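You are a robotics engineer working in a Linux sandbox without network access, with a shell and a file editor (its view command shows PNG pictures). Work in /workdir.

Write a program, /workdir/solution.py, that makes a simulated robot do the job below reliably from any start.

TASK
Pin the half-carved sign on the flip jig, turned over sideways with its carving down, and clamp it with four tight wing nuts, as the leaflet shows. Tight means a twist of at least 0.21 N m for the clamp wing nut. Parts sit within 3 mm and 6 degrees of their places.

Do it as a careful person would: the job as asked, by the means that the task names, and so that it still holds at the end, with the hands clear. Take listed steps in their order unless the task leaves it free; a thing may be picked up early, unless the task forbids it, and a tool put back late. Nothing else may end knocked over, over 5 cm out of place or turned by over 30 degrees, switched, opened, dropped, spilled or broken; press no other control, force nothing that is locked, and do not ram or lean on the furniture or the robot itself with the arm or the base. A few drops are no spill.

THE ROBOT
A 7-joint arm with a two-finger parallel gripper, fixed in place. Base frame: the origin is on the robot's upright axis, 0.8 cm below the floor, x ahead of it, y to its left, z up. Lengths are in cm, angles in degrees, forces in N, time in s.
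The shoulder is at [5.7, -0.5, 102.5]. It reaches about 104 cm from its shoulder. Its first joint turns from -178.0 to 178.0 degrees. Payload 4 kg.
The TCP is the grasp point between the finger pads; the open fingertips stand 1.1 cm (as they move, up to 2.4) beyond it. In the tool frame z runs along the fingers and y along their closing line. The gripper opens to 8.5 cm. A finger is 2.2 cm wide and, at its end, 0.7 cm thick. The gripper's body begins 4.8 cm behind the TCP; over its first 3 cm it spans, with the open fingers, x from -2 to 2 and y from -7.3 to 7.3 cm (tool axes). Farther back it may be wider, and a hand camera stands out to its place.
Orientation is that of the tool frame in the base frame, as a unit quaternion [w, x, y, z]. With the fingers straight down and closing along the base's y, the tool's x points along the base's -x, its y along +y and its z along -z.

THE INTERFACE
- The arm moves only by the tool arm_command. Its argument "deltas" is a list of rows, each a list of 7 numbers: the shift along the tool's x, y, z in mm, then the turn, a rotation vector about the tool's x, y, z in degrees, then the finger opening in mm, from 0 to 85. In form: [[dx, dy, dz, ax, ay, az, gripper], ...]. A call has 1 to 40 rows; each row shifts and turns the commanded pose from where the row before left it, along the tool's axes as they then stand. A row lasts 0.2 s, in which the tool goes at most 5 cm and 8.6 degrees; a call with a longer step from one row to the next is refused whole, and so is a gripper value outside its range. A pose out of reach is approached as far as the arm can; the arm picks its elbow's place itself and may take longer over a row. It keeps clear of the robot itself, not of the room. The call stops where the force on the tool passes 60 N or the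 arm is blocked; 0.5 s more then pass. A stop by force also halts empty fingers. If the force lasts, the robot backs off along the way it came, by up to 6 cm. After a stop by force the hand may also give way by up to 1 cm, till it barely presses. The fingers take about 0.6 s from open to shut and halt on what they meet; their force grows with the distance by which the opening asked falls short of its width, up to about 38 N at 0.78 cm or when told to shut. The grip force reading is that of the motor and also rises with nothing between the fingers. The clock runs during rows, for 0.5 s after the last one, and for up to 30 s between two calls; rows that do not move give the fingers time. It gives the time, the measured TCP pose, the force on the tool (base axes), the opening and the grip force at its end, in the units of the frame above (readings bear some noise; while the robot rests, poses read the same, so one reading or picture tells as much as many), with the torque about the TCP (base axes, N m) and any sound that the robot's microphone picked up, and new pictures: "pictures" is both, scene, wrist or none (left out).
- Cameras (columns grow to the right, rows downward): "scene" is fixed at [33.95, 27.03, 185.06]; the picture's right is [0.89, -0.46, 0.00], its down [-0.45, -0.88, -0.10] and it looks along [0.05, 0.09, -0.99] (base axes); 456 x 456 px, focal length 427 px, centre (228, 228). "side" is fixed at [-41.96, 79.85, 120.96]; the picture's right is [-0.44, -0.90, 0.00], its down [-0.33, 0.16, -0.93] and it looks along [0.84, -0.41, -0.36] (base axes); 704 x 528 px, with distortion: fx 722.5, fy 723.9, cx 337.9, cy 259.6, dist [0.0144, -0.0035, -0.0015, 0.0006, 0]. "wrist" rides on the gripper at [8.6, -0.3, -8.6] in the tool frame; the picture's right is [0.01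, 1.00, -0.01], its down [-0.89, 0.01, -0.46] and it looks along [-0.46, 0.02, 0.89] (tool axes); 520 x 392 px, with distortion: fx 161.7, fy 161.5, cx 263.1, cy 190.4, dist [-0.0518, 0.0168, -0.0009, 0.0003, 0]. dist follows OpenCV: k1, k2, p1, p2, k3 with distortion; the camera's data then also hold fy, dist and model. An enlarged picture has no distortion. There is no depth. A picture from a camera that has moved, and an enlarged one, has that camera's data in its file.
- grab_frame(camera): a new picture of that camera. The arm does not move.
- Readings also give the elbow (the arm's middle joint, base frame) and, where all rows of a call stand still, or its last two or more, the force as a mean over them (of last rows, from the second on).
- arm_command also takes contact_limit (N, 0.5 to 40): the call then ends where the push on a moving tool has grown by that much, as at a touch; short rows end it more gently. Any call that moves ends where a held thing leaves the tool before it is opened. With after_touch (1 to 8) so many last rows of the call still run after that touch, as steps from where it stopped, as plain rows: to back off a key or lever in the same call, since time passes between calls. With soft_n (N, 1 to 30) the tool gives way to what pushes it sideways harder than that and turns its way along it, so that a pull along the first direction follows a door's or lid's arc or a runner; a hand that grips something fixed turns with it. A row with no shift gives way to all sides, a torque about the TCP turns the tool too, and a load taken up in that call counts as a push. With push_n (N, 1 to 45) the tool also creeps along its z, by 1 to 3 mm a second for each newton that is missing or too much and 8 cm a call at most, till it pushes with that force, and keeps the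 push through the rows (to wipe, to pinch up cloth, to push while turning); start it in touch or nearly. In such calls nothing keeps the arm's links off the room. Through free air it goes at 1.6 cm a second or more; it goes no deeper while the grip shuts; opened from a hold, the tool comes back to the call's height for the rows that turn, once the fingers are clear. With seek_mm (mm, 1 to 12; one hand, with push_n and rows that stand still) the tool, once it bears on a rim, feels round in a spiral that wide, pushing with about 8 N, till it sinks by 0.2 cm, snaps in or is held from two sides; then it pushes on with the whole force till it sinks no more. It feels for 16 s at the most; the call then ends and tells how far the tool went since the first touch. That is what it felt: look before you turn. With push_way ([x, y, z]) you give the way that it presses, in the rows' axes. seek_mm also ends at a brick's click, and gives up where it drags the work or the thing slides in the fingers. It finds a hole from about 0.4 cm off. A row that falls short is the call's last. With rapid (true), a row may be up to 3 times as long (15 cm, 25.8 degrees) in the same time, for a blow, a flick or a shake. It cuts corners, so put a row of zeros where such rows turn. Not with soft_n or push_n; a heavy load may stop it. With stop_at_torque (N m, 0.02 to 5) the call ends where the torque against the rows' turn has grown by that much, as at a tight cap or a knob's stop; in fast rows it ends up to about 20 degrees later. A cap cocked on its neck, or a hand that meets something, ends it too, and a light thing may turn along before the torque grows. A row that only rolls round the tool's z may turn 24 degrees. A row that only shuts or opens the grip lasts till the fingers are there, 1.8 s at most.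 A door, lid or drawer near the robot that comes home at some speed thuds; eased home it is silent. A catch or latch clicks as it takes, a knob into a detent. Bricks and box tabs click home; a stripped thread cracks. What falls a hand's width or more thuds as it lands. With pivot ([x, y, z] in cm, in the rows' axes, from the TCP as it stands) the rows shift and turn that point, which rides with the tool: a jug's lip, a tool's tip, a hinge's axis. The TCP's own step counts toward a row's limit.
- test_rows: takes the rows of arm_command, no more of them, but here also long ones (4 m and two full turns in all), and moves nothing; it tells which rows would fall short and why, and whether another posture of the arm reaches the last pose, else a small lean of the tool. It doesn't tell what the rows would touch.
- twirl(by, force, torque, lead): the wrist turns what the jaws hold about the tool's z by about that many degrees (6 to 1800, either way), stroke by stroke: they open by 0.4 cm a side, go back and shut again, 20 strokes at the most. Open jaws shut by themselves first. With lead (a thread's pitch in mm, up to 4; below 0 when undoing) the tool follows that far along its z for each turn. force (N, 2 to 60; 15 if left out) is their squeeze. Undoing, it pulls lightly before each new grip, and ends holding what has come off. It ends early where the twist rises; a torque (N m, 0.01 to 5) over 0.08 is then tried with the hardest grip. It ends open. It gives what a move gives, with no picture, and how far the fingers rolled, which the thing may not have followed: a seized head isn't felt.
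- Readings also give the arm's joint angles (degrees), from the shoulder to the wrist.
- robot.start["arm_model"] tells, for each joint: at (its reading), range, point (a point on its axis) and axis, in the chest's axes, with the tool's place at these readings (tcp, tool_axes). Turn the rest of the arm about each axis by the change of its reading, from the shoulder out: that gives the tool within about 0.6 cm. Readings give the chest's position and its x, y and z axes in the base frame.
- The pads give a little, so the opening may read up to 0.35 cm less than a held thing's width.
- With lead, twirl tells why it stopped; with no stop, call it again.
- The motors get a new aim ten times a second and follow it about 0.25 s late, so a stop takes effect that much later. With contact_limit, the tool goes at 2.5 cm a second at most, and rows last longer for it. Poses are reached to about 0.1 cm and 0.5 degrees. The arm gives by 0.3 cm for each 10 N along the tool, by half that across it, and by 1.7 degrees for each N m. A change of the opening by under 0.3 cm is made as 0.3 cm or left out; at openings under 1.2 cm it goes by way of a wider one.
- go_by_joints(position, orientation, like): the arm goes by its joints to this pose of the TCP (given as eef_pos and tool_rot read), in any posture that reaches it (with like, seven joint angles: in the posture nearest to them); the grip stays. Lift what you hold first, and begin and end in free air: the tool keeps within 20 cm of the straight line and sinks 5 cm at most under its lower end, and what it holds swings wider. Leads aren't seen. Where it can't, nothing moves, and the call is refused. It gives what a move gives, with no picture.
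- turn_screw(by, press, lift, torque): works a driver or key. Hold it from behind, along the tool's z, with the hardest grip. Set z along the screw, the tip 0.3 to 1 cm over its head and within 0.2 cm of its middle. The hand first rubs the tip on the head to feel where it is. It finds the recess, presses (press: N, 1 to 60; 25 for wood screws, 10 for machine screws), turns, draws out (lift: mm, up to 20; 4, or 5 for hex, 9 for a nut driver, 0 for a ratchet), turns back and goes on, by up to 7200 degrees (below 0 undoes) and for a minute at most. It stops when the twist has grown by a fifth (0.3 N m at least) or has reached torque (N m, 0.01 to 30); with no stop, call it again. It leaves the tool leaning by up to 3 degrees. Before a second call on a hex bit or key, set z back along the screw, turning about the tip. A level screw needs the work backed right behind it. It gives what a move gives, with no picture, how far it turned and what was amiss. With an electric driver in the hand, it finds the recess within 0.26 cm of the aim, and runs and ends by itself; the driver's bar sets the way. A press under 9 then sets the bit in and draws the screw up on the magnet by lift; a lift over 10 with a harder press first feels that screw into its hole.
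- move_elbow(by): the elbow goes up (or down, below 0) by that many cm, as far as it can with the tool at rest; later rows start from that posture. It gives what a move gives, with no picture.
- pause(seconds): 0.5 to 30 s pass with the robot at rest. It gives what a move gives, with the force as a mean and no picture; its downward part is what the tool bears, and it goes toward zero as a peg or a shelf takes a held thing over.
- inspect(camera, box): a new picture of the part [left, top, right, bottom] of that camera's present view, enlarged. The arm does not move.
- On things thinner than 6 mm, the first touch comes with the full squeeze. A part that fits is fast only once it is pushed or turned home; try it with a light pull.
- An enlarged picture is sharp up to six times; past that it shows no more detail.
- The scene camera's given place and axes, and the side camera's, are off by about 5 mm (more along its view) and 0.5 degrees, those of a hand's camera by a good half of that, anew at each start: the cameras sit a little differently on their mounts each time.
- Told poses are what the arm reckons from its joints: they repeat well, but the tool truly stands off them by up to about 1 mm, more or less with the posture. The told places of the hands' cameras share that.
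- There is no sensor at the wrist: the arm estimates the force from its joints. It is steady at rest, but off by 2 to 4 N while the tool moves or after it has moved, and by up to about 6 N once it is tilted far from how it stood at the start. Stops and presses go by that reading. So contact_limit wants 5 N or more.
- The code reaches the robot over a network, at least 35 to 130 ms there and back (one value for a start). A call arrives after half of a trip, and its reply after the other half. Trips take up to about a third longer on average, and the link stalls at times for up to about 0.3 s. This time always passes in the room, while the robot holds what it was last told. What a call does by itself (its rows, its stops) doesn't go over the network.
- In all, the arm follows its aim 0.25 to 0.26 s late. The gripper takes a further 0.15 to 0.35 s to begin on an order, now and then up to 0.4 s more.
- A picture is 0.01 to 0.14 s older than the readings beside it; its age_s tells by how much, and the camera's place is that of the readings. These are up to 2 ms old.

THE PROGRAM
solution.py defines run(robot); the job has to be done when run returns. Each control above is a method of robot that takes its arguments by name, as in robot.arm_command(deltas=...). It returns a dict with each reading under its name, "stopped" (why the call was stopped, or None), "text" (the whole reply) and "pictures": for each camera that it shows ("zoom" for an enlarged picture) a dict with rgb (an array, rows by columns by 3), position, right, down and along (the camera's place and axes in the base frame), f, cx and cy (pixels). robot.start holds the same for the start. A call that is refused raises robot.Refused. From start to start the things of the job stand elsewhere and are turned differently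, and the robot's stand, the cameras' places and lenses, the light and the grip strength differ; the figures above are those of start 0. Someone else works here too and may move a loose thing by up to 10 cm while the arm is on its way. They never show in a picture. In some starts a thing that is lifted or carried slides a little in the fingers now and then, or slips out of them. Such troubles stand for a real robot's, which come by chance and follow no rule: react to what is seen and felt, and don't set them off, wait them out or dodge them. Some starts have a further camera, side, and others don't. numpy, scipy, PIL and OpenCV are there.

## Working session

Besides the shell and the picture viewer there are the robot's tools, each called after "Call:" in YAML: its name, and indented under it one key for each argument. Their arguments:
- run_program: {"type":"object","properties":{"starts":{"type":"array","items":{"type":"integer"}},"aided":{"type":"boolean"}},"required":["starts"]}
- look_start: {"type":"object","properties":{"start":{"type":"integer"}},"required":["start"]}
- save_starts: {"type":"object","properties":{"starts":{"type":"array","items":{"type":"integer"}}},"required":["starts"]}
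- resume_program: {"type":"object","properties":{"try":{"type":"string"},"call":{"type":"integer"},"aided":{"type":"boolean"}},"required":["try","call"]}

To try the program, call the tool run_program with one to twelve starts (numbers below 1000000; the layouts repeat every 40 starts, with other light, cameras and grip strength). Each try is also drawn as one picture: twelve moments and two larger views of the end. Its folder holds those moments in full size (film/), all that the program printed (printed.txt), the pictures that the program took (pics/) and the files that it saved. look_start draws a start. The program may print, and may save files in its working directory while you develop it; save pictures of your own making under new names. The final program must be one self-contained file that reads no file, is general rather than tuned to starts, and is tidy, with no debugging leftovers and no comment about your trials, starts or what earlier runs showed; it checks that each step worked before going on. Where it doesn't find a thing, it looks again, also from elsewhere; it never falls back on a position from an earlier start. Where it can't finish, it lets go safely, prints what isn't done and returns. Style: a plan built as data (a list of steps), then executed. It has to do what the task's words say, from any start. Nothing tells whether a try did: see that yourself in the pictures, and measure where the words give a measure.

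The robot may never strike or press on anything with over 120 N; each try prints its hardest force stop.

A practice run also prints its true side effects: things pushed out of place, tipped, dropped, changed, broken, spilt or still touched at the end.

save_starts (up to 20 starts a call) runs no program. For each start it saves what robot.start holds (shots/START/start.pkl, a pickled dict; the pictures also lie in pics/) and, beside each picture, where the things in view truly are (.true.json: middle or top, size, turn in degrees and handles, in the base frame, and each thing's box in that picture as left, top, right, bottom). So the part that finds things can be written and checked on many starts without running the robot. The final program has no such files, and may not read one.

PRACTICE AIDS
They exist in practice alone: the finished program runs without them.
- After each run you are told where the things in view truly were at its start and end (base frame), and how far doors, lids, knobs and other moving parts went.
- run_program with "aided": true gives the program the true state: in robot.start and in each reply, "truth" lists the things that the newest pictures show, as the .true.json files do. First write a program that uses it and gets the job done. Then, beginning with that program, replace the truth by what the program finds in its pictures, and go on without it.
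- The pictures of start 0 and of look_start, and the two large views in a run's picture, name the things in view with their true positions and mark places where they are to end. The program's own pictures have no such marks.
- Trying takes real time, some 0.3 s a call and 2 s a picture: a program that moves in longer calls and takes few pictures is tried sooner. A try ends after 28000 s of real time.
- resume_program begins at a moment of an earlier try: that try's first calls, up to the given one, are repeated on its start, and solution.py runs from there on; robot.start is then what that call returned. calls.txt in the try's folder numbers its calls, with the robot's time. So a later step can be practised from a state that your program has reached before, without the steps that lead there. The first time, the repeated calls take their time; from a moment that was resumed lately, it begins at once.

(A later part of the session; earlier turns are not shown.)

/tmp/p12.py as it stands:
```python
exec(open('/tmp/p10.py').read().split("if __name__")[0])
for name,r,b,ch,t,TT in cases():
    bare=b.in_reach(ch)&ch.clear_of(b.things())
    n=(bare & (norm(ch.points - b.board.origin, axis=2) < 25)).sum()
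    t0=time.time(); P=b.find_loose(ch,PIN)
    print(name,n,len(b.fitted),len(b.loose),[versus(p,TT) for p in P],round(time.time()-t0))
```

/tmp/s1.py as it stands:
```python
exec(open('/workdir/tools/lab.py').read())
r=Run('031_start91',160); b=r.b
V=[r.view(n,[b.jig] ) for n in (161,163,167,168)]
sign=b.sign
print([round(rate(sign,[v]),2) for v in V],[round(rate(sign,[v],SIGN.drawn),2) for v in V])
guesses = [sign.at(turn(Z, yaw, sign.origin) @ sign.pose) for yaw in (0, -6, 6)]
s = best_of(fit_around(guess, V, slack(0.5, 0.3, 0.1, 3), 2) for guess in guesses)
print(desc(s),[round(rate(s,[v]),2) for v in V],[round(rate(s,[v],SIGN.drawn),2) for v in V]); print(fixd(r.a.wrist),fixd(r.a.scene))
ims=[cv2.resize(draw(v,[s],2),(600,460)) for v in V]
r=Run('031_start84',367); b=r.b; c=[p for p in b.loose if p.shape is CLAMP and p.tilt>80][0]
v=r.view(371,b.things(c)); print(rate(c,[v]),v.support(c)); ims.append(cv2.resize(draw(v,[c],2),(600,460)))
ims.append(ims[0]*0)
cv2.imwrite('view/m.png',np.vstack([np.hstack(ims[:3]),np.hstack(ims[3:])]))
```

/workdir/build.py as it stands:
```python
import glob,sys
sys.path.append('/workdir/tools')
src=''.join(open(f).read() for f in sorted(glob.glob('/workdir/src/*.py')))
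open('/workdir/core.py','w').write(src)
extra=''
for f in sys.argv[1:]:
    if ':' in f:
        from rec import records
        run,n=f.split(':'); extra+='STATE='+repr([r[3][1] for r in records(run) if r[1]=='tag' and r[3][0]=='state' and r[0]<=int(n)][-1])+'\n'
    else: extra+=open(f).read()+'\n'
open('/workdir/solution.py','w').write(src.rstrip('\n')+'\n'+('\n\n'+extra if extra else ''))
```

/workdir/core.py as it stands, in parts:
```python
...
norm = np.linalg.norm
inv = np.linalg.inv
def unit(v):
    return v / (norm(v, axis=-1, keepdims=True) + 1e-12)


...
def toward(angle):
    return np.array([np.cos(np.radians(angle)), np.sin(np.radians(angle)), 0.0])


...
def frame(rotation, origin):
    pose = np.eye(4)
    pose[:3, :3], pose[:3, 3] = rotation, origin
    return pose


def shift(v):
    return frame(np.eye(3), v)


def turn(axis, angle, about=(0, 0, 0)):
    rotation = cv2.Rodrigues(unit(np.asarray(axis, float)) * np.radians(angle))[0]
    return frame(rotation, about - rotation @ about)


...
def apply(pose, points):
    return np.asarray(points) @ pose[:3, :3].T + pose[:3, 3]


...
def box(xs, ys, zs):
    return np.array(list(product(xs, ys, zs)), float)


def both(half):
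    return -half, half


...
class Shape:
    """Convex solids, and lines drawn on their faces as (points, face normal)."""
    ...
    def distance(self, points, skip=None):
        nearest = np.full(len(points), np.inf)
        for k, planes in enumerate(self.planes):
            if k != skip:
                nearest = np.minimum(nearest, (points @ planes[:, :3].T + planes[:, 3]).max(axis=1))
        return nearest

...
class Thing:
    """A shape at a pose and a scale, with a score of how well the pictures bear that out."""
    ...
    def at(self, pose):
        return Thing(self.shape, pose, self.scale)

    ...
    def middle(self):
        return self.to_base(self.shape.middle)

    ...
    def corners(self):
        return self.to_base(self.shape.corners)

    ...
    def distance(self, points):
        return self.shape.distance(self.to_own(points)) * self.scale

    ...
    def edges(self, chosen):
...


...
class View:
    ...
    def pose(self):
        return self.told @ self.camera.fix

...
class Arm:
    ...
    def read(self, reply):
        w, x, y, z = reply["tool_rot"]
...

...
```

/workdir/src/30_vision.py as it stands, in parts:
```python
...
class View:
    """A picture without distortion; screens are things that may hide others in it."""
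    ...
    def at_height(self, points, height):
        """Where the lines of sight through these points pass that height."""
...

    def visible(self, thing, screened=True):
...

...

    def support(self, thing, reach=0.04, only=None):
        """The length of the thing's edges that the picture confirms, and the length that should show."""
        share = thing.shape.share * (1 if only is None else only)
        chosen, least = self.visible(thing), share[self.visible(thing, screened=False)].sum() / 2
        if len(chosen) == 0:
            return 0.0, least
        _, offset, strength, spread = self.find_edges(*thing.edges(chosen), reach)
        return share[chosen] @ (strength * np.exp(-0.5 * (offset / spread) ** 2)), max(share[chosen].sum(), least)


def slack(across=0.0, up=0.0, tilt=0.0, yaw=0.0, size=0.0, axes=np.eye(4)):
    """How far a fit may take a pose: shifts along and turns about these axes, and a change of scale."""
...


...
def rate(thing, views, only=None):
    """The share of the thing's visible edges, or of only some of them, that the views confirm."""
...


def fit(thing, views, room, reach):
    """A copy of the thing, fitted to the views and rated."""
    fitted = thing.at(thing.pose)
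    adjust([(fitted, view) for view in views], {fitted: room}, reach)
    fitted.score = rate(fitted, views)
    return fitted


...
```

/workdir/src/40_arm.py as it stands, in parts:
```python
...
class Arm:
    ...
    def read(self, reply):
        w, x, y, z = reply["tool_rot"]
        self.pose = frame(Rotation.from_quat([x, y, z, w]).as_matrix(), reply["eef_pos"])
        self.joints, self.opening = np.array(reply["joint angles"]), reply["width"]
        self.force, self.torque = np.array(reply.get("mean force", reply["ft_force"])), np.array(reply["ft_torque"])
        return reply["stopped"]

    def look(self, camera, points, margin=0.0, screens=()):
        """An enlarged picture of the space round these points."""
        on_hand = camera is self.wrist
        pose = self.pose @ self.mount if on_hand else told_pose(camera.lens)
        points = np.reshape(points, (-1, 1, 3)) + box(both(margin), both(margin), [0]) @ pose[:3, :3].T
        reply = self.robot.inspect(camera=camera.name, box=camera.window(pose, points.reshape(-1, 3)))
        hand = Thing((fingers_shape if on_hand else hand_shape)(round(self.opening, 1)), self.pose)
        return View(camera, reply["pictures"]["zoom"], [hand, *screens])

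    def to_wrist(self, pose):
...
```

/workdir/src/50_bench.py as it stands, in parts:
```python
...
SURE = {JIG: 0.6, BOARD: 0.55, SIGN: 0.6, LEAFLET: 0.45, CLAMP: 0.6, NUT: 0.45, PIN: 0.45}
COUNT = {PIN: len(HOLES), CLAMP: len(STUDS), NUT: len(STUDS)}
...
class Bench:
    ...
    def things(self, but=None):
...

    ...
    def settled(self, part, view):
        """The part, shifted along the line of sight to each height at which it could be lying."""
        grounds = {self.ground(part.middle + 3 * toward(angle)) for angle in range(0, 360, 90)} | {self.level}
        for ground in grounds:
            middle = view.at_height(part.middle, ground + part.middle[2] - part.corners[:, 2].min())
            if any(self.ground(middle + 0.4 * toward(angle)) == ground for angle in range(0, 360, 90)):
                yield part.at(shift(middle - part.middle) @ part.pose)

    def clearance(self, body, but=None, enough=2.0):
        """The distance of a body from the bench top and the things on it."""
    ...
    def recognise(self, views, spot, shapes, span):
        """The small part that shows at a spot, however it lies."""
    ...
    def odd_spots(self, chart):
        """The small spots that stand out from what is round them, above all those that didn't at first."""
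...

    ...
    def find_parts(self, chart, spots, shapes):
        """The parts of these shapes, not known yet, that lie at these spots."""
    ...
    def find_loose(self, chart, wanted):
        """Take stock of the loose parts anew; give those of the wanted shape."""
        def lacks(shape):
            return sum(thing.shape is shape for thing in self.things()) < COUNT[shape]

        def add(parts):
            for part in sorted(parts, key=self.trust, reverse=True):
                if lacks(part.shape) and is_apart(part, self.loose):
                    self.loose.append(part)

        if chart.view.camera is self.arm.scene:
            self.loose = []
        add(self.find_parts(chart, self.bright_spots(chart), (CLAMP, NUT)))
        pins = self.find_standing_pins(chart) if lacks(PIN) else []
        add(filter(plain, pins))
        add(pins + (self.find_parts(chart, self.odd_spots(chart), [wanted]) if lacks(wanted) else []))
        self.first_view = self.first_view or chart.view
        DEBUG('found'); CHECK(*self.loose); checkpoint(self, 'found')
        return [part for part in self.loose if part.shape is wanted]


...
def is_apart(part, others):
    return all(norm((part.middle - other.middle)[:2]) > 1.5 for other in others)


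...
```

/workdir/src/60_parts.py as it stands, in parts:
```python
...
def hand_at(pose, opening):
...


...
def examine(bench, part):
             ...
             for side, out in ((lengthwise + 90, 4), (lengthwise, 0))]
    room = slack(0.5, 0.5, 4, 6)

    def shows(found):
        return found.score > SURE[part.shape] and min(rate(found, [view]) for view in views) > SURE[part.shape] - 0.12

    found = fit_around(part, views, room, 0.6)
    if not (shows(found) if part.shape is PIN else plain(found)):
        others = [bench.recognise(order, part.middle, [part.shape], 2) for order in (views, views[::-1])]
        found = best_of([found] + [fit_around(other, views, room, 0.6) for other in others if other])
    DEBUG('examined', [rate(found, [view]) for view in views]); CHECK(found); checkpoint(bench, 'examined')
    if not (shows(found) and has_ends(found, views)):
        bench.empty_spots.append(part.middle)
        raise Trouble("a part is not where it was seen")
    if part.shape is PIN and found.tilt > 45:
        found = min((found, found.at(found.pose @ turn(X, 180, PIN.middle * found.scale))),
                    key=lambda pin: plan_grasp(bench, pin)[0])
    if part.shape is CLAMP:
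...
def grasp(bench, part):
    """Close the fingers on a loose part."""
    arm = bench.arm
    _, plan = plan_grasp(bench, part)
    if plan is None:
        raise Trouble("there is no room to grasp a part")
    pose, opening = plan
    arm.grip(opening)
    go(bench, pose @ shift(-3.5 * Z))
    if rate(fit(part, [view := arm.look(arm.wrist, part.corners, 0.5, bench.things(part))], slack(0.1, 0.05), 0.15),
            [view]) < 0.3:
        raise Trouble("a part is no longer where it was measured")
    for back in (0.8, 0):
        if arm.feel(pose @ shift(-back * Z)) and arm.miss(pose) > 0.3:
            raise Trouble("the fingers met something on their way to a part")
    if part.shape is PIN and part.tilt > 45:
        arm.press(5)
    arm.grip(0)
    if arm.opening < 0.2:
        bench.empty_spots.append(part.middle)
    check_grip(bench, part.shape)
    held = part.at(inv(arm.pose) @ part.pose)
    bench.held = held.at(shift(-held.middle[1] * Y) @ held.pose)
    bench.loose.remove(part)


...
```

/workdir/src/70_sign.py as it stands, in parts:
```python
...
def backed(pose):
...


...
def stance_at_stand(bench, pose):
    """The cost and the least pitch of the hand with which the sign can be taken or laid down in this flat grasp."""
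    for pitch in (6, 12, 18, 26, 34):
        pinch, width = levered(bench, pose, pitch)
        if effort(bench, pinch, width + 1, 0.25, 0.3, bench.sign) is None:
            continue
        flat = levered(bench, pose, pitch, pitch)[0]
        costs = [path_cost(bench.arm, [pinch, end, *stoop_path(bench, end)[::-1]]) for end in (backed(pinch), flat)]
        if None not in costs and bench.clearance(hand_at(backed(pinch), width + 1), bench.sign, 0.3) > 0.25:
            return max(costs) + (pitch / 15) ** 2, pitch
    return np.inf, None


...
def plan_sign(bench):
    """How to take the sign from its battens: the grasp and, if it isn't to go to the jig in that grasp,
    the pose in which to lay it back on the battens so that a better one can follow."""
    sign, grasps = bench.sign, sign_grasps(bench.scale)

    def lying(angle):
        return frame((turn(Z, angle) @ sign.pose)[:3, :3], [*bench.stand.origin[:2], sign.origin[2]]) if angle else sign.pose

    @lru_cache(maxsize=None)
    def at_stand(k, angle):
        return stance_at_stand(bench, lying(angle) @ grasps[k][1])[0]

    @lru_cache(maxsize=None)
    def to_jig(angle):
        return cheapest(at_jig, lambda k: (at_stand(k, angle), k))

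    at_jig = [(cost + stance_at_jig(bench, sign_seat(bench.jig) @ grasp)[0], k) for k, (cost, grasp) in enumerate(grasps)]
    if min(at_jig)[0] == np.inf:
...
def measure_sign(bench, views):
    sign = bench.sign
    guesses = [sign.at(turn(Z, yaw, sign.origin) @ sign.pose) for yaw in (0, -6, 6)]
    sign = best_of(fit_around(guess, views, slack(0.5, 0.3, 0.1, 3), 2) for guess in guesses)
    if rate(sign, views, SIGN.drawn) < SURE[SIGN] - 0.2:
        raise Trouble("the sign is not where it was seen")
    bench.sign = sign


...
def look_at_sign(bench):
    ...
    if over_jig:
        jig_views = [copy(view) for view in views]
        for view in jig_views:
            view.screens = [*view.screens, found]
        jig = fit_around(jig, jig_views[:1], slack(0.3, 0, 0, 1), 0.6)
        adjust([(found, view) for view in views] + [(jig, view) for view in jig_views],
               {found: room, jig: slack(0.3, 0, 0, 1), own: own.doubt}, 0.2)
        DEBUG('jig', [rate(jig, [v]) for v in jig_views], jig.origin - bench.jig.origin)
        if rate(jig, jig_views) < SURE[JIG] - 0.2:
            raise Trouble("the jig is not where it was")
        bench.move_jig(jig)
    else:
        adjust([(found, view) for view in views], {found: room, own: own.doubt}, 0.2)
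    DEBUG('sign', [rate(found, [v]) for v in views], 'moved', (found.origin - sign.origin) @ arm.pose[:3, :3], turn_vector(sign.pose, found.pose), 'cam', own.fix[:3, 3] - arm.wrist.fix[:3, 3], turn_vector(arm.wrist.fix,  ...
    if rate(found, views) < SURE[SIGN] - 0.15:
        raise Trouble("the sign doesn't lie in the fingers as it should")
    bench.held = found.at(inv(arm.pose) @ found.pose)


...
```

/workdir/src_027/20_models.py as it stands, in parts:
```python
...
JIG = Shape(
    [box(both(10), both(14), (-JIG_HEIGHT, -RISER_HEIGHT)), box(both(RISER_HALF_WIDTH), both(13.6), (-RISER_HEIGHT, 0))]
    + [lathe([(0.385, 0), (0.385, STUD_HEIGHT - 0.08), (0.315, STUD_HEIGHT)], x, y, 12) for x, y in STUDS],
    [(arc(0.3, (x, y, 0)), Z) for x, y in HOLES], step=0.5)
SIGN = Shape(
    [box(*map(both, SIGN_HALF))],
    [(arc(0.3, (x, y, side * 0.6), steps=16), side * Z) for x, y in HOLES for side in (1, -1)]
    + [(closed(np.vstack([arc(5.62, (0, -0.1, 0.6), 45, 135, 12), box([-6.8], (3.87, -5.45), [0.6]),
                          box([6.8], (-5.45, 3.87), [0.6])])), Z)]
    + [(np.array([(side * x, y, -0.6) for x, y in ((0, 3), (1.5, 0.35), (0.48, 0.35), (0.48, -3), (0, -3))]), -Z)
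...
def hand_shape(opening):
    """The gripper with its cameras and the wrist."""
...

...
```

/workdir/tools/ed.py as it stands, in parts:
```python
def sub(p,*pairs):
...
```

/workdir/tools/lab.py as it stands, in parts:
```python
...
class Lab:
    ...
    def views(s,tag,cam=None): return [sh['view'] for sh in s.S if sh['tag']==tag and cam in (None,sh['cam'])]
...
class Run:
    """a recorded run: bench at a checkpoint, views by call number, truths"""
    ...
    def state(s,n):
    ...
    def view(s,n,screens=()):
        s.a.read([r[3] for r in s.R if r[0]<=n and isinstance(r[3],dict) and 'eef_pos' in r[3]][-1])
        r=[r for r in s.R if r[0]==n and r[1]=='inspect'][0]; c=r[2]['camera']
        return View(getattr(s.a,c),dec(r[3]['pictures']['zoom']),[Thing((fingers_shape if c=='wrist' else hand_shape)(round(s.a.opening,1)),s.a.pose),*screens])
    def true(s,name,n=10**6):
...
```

```bash
cd /workdir && cat > /tmp/d1.py <<'E'
exec(open('/workdir/tools/lab.py').read())
import re
for d in sorted(glob.glob('runs/027*')+glob.glob('runs/03*')):
    ns=[int(n) for n in re.findall(r'\[(\d+)\] # down',open(d+'/log.txt').read())]
    if not ns: continue
    r=Run(d[5:]); X_={x[0]:x for x in r.R if x[1]=='arm_command'}
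    for n in ns:
        o=[]
        for k in range(n-1,n+3):
            r.a.read(X_[k][3]); o.append('%.1f/z%.2f/F%.0f/w%.1f%s'%(np.degrees(np.arcsin(-r.a.pose[2,2])),r.a.pose[2,3],r.a.force[2],r.a.opening,'!' if 'out of reach' in X_[k][3]['text'] else ''))
        print(d[5:],n,o,r.a.joints.round())
E
python3 /tmp/d1.py; grep -c "out of reach" runs/031*/log.txt | tr '\n' ' '; grep -h "out of reach" runs/031*/log.txt runs/030*/log.txt | sed 's/.*q \[/[/; s/.out of reach, approached as far as the arm can.://' | cut -c1-170 | head -20
```

```text
027_start10 152 ['26.2/z88.43/F-0/w1.2', '23.4/z80.76/F10/w1.8', '26.1/z80.23/F3/w3.5', '26.1/z81.77/F1/w3.5'] [108.  71. -37.  78.  85. 103. -62.]
027_start17 191 ['5.9/z82.94/F-3/w1.1', '3.2/z80.01/F6/w1.1', '6.1/z79.46/F1/w2.4', '6.2/z79.89/F-2/w2.4'] [107.  77. -23. 101.  98. 105. -84.]
027_start3 188 ['12.0/z85.24/F-4/w1.2', '9.4/z80.59/F4/w1.4', '12.2/z80.01/F-1/w2.7', '12.2/z80.79/F-2/w2.7'] [ 96.  94.   2.  18.  70. 100. -26.]
027_start3 208 ['6.0/z83.49/F-3/w1.2', '3.7/z80.48/F2/w1.2', '3.9/z80.46/F-3/w2.5', '6.3/z80.33/F-2/w2.5'] [ 97.  94.  10.  26.  71.  89. -29.]
027_start50 176 ['18.3/z86.57/F2/w1.2', '15.6/z80.56/F10/w1.6', '13.7/z80.73/F4/w3.0!', '14.0/z80.94/F2/w3.0'] [  48.   88.    4.   32.  -64.  110. -142.]
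030_start1 251 ['18.3/z87.81/F-1/w1.2', '14.7/z81.66/F10/w1.7', '18.0/z81.00/F3/w3.1', '18.1/z82.05/F-0/w3.1'] [108.  76. -18.  62.  72. 104. -56.]
030_start18 221 ['18.1/z87.32/F-0/w1.1', '14.6/z82.12/F12/w1.5', '18.2/z81.19/F4/w3.0', '18.2/z82.31/F2/w3.0'] [ 17. 101. -68. 136.   6. -61.   2.]
030_start5 233 ['6.1/z83.48/F1/w1.3', '2.5/z80.45/F9/w1.3', '6.1/z79.89/F4/w2.6', '6.1/z80.25/F3/w2.6'] [108.  79. -26. 118. 116. 114. -92.]
030_start50 239 ['18.4/z86.69/F1/w1.2', '15.4/z80.42/F11/w1.6', '13.2/z80.81/F3/w3.1!', '13.1/z80.93/F3/w3.1'] [  48.   87.    5.   34.  -65.  111. -139.]
030_start50 282 ['18.1/z86.91/F1/w1.2', '15.0/z80.50/F10/w1.7', '18.0/z79.94/F5/w3.1', '18.0/z80.98/F3/w3.1'] [  46.   82.    0.   42.  -51.  109. -132.]
031_start81 160 ['18.4/z87.88/F-0/w1.3', '12.9/z82.12/F16/w1.6', '18.0/z81.02/F4/w3.1', '17.9/z82.11/F0/w3.1'] [108.  76. -17.  60.  71. 104. -55.]
031_start85 159 ['6.0/z83.56/F-1/w1.3', '2.7/z80.56/F8/w1.3', '5.8/z80.04/F3/w2.5', '5.9/z80.39/F0/w2.5'] [108.  79. -26. 118. 115. 113. -92.]
031_start88 180 ['6.2/z84.63/F-2/w1.2', '3.2/z81.67/F7/w1.2', '6.0/z81.11/F1/w2.5', '6.0/z81.50/F-1/w2.5'] [108.  74. -17. 114. 119. 101. -88.]
031_start89 204 ['34.2/z90.48/F-3/w1.2', '30.6/z81.23/F10/w2.1', '33.8/z80.47/F4/w4.1', '33.8/z82.36/F-2/w4.1'] [ 52.  83. -34.  29. -20.  89.  19.]
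031_start89 235 ['34.2/z89.59/F-1/w1.2', '30.9/z81.32/F11/w2.1', '34.0/z80.37/F3/w4.2', '34.0/z82.36/F-0/w4.2'] [ 53.  85. -41.  25. -14.  87.  15.]
031_start90 170 ['26.2/z88.49/F2/w1.2', '21.8/z81.25/F17/w1.9', '26.1/z80.24/F8/w3.6', '26.1/z81.83/F1/w3.6'] [  48.   58.    9.  142. -114.   78.  106.]
031_start90 205 ['26.2/z88.56/F1/w1.2', '21.6/z81.05/F15/w1.9', '25.8/z80.13/F6/w3.6', '25.9/z81.72/F0/w3.6'] [109.  64. -37. 114.  92.  97. -82.]
runs/031_start80/log.txt:0 runs/031_start81/log.txt:0 runs/031_start82/log.txt:0 runs/031_start83/log.txt:0 runs/031_start84/log.txt:0 runs/031_start85/log.txt:0 runs/031_start86/log.txt:0 runs/031_start87/log.txt:0 runs/031_start88/log.txt:0 runs/031_start89/log.txt:0 runs/031_start90/log.txt:0 runs/031_start91/log.txt:0 [50, 85, 5, 41, -65, 107, -136]  { "row 1 (row 1: the arm can't take that pose from this posture; short by 0.0 cm and 5.0 degrees)", 'the wrist leant on something, up to 
```

```bash
cd /workdir && python3 - <<'E'
import sys,re; sys.path.insert(0,'tools')
from ed import *
sub('src/20_models.py','''@lru_cache(maxsize=None)
def fingers_shape''','''@lru_cache(maxsize=1)
def arm_shape(opening, *joints):
    """The hand and the links between these joints, which are points in the tool frame."""
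    joint = box(*[both(5.5)] * 3)
    return Shape(hand_shape(opening).solids + [np.vstack([joint + a, joint + b]) for a, b in zip(joints, joints[1:])], step=20)


@lru_cache(maxsize=None)
def fingers_shape''')
sub('src/40_arm.py','''        self.joints, self.opening = np.array(reply["joint angles"]), reply["width"]
''','''        self.joints, self.elbow, self.opening = np.array(reply["joint angles"]), reply["elbow"], reply["width"]
''','''        hand = Thing((fingers_shape if on_hand else hand_shape)(round(self.opening, 1)), self.pose)
        return View(camera, reply["pictures"]["zoom"], [hand, *screens])
''','''        return View(camera, reply["pictures"]["zoom"], [self.body(on_hand), *screens])

    def body(self, fingers_only):
        """The robot's own parts, as a thing that hides others."""
        opening = round(self.opening, 1)
        joints = map(tuple, apply(inv(self.pose), [self.shoulder, self.elbow]).round())
        return Thing(fingers_shape(opening) if fingers_only else arm_shape(opening, *joints, (0, 0, -self.hand)), self.pose)
''')
sub('src/30_vision.py','''    def support(self, thing, reach=0.04, only=None):
        """The length of the thing's edges that the picture confirms, and the length that should show."""
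        share = thing.shape.share * (1 if only is None else only)
        chosen, least = self.visible(thing), share[self.visible(thing, screened=False)].sum() / 2
''','''    def support(self, thing, reach=0.04, only=None, least=0.5):
        """The length of the thing's edges that the picture confirms, and the length that should show.
        However much is screened, the latter is at least this share of what would show otherwise."""
        share = thing.shape.share * (1 if only is None else only)
        chosen, least = self.visible(thing), least * share[self.visible(thing, screened=False)].sum()
''','''def fit(thing, views, room, reach):''','''def is_missing(thing, views, share, only=None):
    """Whether the thing should show in some of the views, and none confirms this share of its edges."""
    supports = [view.support(thing, only=only, least=0) for view in views]
    return max((found / expected for found, expected in supports if expected > 25), default=1) < share


def fit(thing, views, room, reach):''')
sub('src/50_bench.py','''            middle = view.at_height(part.middle, ground + part.middle[2] - part.corners[:, 2].min())
            if any(self.ground(middle + 0.4 * toward(angle)) == ground for angle in range(0, 360, 90)):
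                yield part.at(shift(middle - part.middle) @ part.pose)
''','''            way = view.at_height(part.middle, ground + part.middle[2] - lowest) - part.middle
            if any(self.ground(foot + way + 0.4 * toward(angle)) == ground for angle in range(0, 360, 90)):
                yield part.at(shift(way) @ part.pose)
''','''        for ground in grounds:
''','''        lowest = part.corners[:, 2].min()
        foot = part.corners[part.corners[:, 2] < lowest + 0.2].mean(axis=0)
        for ground in grounds:
''','''    return all(norm((part.middle - other.middle)[:2]) > 1.5 for other in others)
''','''    """Whether a part, seen from above, has its middle off the others."""
    spots = [np.array([[*part.middle[:2], other.middle[2]]]) for other in others]
    return all(norm(spot - other.middle) > 1.5 and other.distance(spot)[0] > 0 for spot, other in zip(spots, others))
''','''        add(pins + (self.find_parts(chart, self.odd_spots(chart), [wanted]) if lacks(wanted) else []))
''','''        for shape in filter(lacks, COUNT):
            add(pins + self.find_parts(chart, self.odd_spots(chart), [shape]))
''')
sub('src/60_parts.py','''        others = [bench.recognise(order, part.middle, [part.shape], 2) for order in (views, views[::-1])]
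''','''        sight = unit(bench.arm.scene.lens["position"] - part.middle)
        others = [part.at(shift(way * sight) @ part.pose) for way in (-1.8, -1.2, -0.6, 0.6, 1.2, 1.8)]
        others += [bench.recognise(order, part.middle, [part.shape], 2) for order in (views, views[::-1])]
''','''    if rate(fit(part, [view := arm.look(arm.wrist, part.corners, 0.5, bench.things(part))], slack(0.1, 0.05), 0.15),
            [view]) < 0.3:
''','''    views = [arm.look(arm.wrist, part.corners, 0.5, bench.things(part))]
    if is_missing(fit(part, views, slack(0.1, 0.05), 0.15), views, 0.3):
''')
sub('src/70_sign.py','''    if rate(sign, views, SIGN.drawn) < SURE[SIGN] - 0.2:
''','''    if is_missing(sign, views, SURE[SIGN] - 0.1, SIGN.drawn):
''','''        if rate(jig, jig_views) < SURE[JIG] - 0.2:
''','''        if is_missing(jig, jig_views, SURE[JIG] - 0.1):
''','''    if rate(found, views) < SURE[SIGN] - 0.15:
''','''    if is_missing(found, views, SURE[SIGN] - 0.1):
''','''        if None not in costs and bench.clearance(hand_at(backed(pinch), width + 1), bench.sign, 0.3) > 0.25:
''','''        sagging = turn(np.cross(pose[:3, 2], Z), 5, pinch[:3, 3]) @ pinch
        if None not in costs and all(bench.clearance(hand_at(way, width + 1), bench.sign, 0.3) > need
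                                     for way, need in ((backed(pinch), 0.25), (sagging, 0), (backed(sagging), 0))):
''')
sub('tools/lab.py',"[Thing((fingers_shape if c=='wrist' else hand_shape)(round(s.a.opening,1)),s.a.pose),*screens])","[s.a.body(c=='wrist'),*screens])")
E
cat > /tmp/s3.py <<'E'
exec(open('/workdir/tools/lab.py').read())
import re
from multiprocessing import Pool
def one(d):
    log=open(d+'/log.txt').read(); ns=[int(n) for n in re.findall(r'\[(\d+)\] # STATE stand',log)]
    if not ns: return d
    r=Run(d[5:]); o=[]
    for n in ns:
        b=r.state(n); g,t=plan_sign(b); o.append((stance_at_stand(b,b.sign.pose@g)[1],t is None or stance_at_stand(b,t@g)[1]))
    return d[5:],o,re.findall(r'# plan (\d+ \w)',log)
with Pool(2) as p:
    for s in p.imap(one,sorted(glob.glob('runs/031*'))+['runs/030_start50','runs/030_start18','runs/030_start5']): print(s)
E
python3 /tmp/s3.py; python3 /tmp/s1.py
```

```text
('031_start80', [(26, True)], ['26 T'])
('031_start81', [(6, 18), (6, True)], ['6 F', '6 T'])
('031_start82', [(12, True)], ['6 T'])
('031_start83', [(12, True)], ['12 T'])
('031_start84', [(12, True)], ['6 T'])
('031_start85', [(26, 6), (12, True)], ['26 F', '12 T'])
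('031_start86', [(6, True)], ['6 T'])
('031_start87', [(6, True)], ['6 T'])
('031_start88', [(26, 12), (12, True)], ['26 F', '6 T'])
('031_start89', [(34, 34), (34, 34), (34, True)], ['34 F', '34 F', '34 T'])
('031_start90', [(26, 34), (26, 26), (26, True)], ['18 F', '18 F', '26 T'])
runs/031_start91
('030_start50', [(34, 26), (26, True), (26, True)], ['34 F', '26 T', '18 T'])
('030_start18', [(26, 18), (26, True)], ['18 F', '26 T'])
('030_start5', [(26, 6), (34, True)], ['26 F', '34 T'])
[np.float64(0.42), np.float64(0.48), np.float64(0.41), np.float64(0.2)] [np.float64(0.25), np.float64(0.33), np.float64(0.27), np.float64(0.0)]
o=[17.793 54.668 80.385] yaw=-68.7 tilt=0.1 s=1.045 sc=0.47 [np.float64(0.57), np.float64(0.55), np.float64(0.55), np.float64(0.19)] [np.float64(0.35), np.float64(0.46), np.float64(0.42), np.float64(0.0)]
[ 0.28  -0.483  0.419] [ 0.64  -0.081 -0.141] [ 0.138 -0.859 -0.23 ] [ 0.358  0.194 -0.401]
0.0 (0.0, np.float64(114.69701423999052))
```

```bash
cd /workdir && python3 /tmp/p12.py 2>&1 | cut -c1-110 | head -8; python3 build.py exp/devbase.py
```

```text
030_start8 6896 0 10 ['pin sc=0.71 tilt=0.9/0 ERR [ 0.01  0.02 -0.07] -28', 'pin sc=0.76 tilt=0.5/0 ERR [-0.02
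030_start52 5801 1 9 ['pin sc=0.78 tilt=0.1/0 ERR [ 0.12 -0.04 -0.09] 165'] 8
030_start11 5201 1 9 ['pin sc=0.61 tilt=0.3/0 ERR [0.01 0.   0.06] -165'] 10
030_start47 7943 1 9 ['pin sc=0.64 tilt=0.8/0 ERR [ 0.05 -0.03  0.01] -159'] 15
030_start13 4747 0 10 ['pin sc=0.67 tilt=0.4/0 ERR [ 0.01 -0.09 -0.02] -39', 'pin sc=0.88 tilt=86.5/90 ERR [-0
030_start1 5689 0 10 ['pin sc=0.75 tilt=0.2/0 ERR [ 0.07 -0.06 -0.15] 4', 'pin sc=0.55 tilt=91.3/90 ERR [-0.1 
030_start5 4908 0 10 ['pin sc=0.71 tilt=0.3/0 ERR [-0.01 -0.01 -0.12] -91', 'pin sc=0.71 tilt=0.3/0 ERR [-0.07
030_start50 5137 0 10 ['pin sc=0.78 tilt=0.4/0 ERR [-0.07 -0.07 -0.08] -164', 'pin sc=0.83 tilt=0.5/0 ERR [-0.
```

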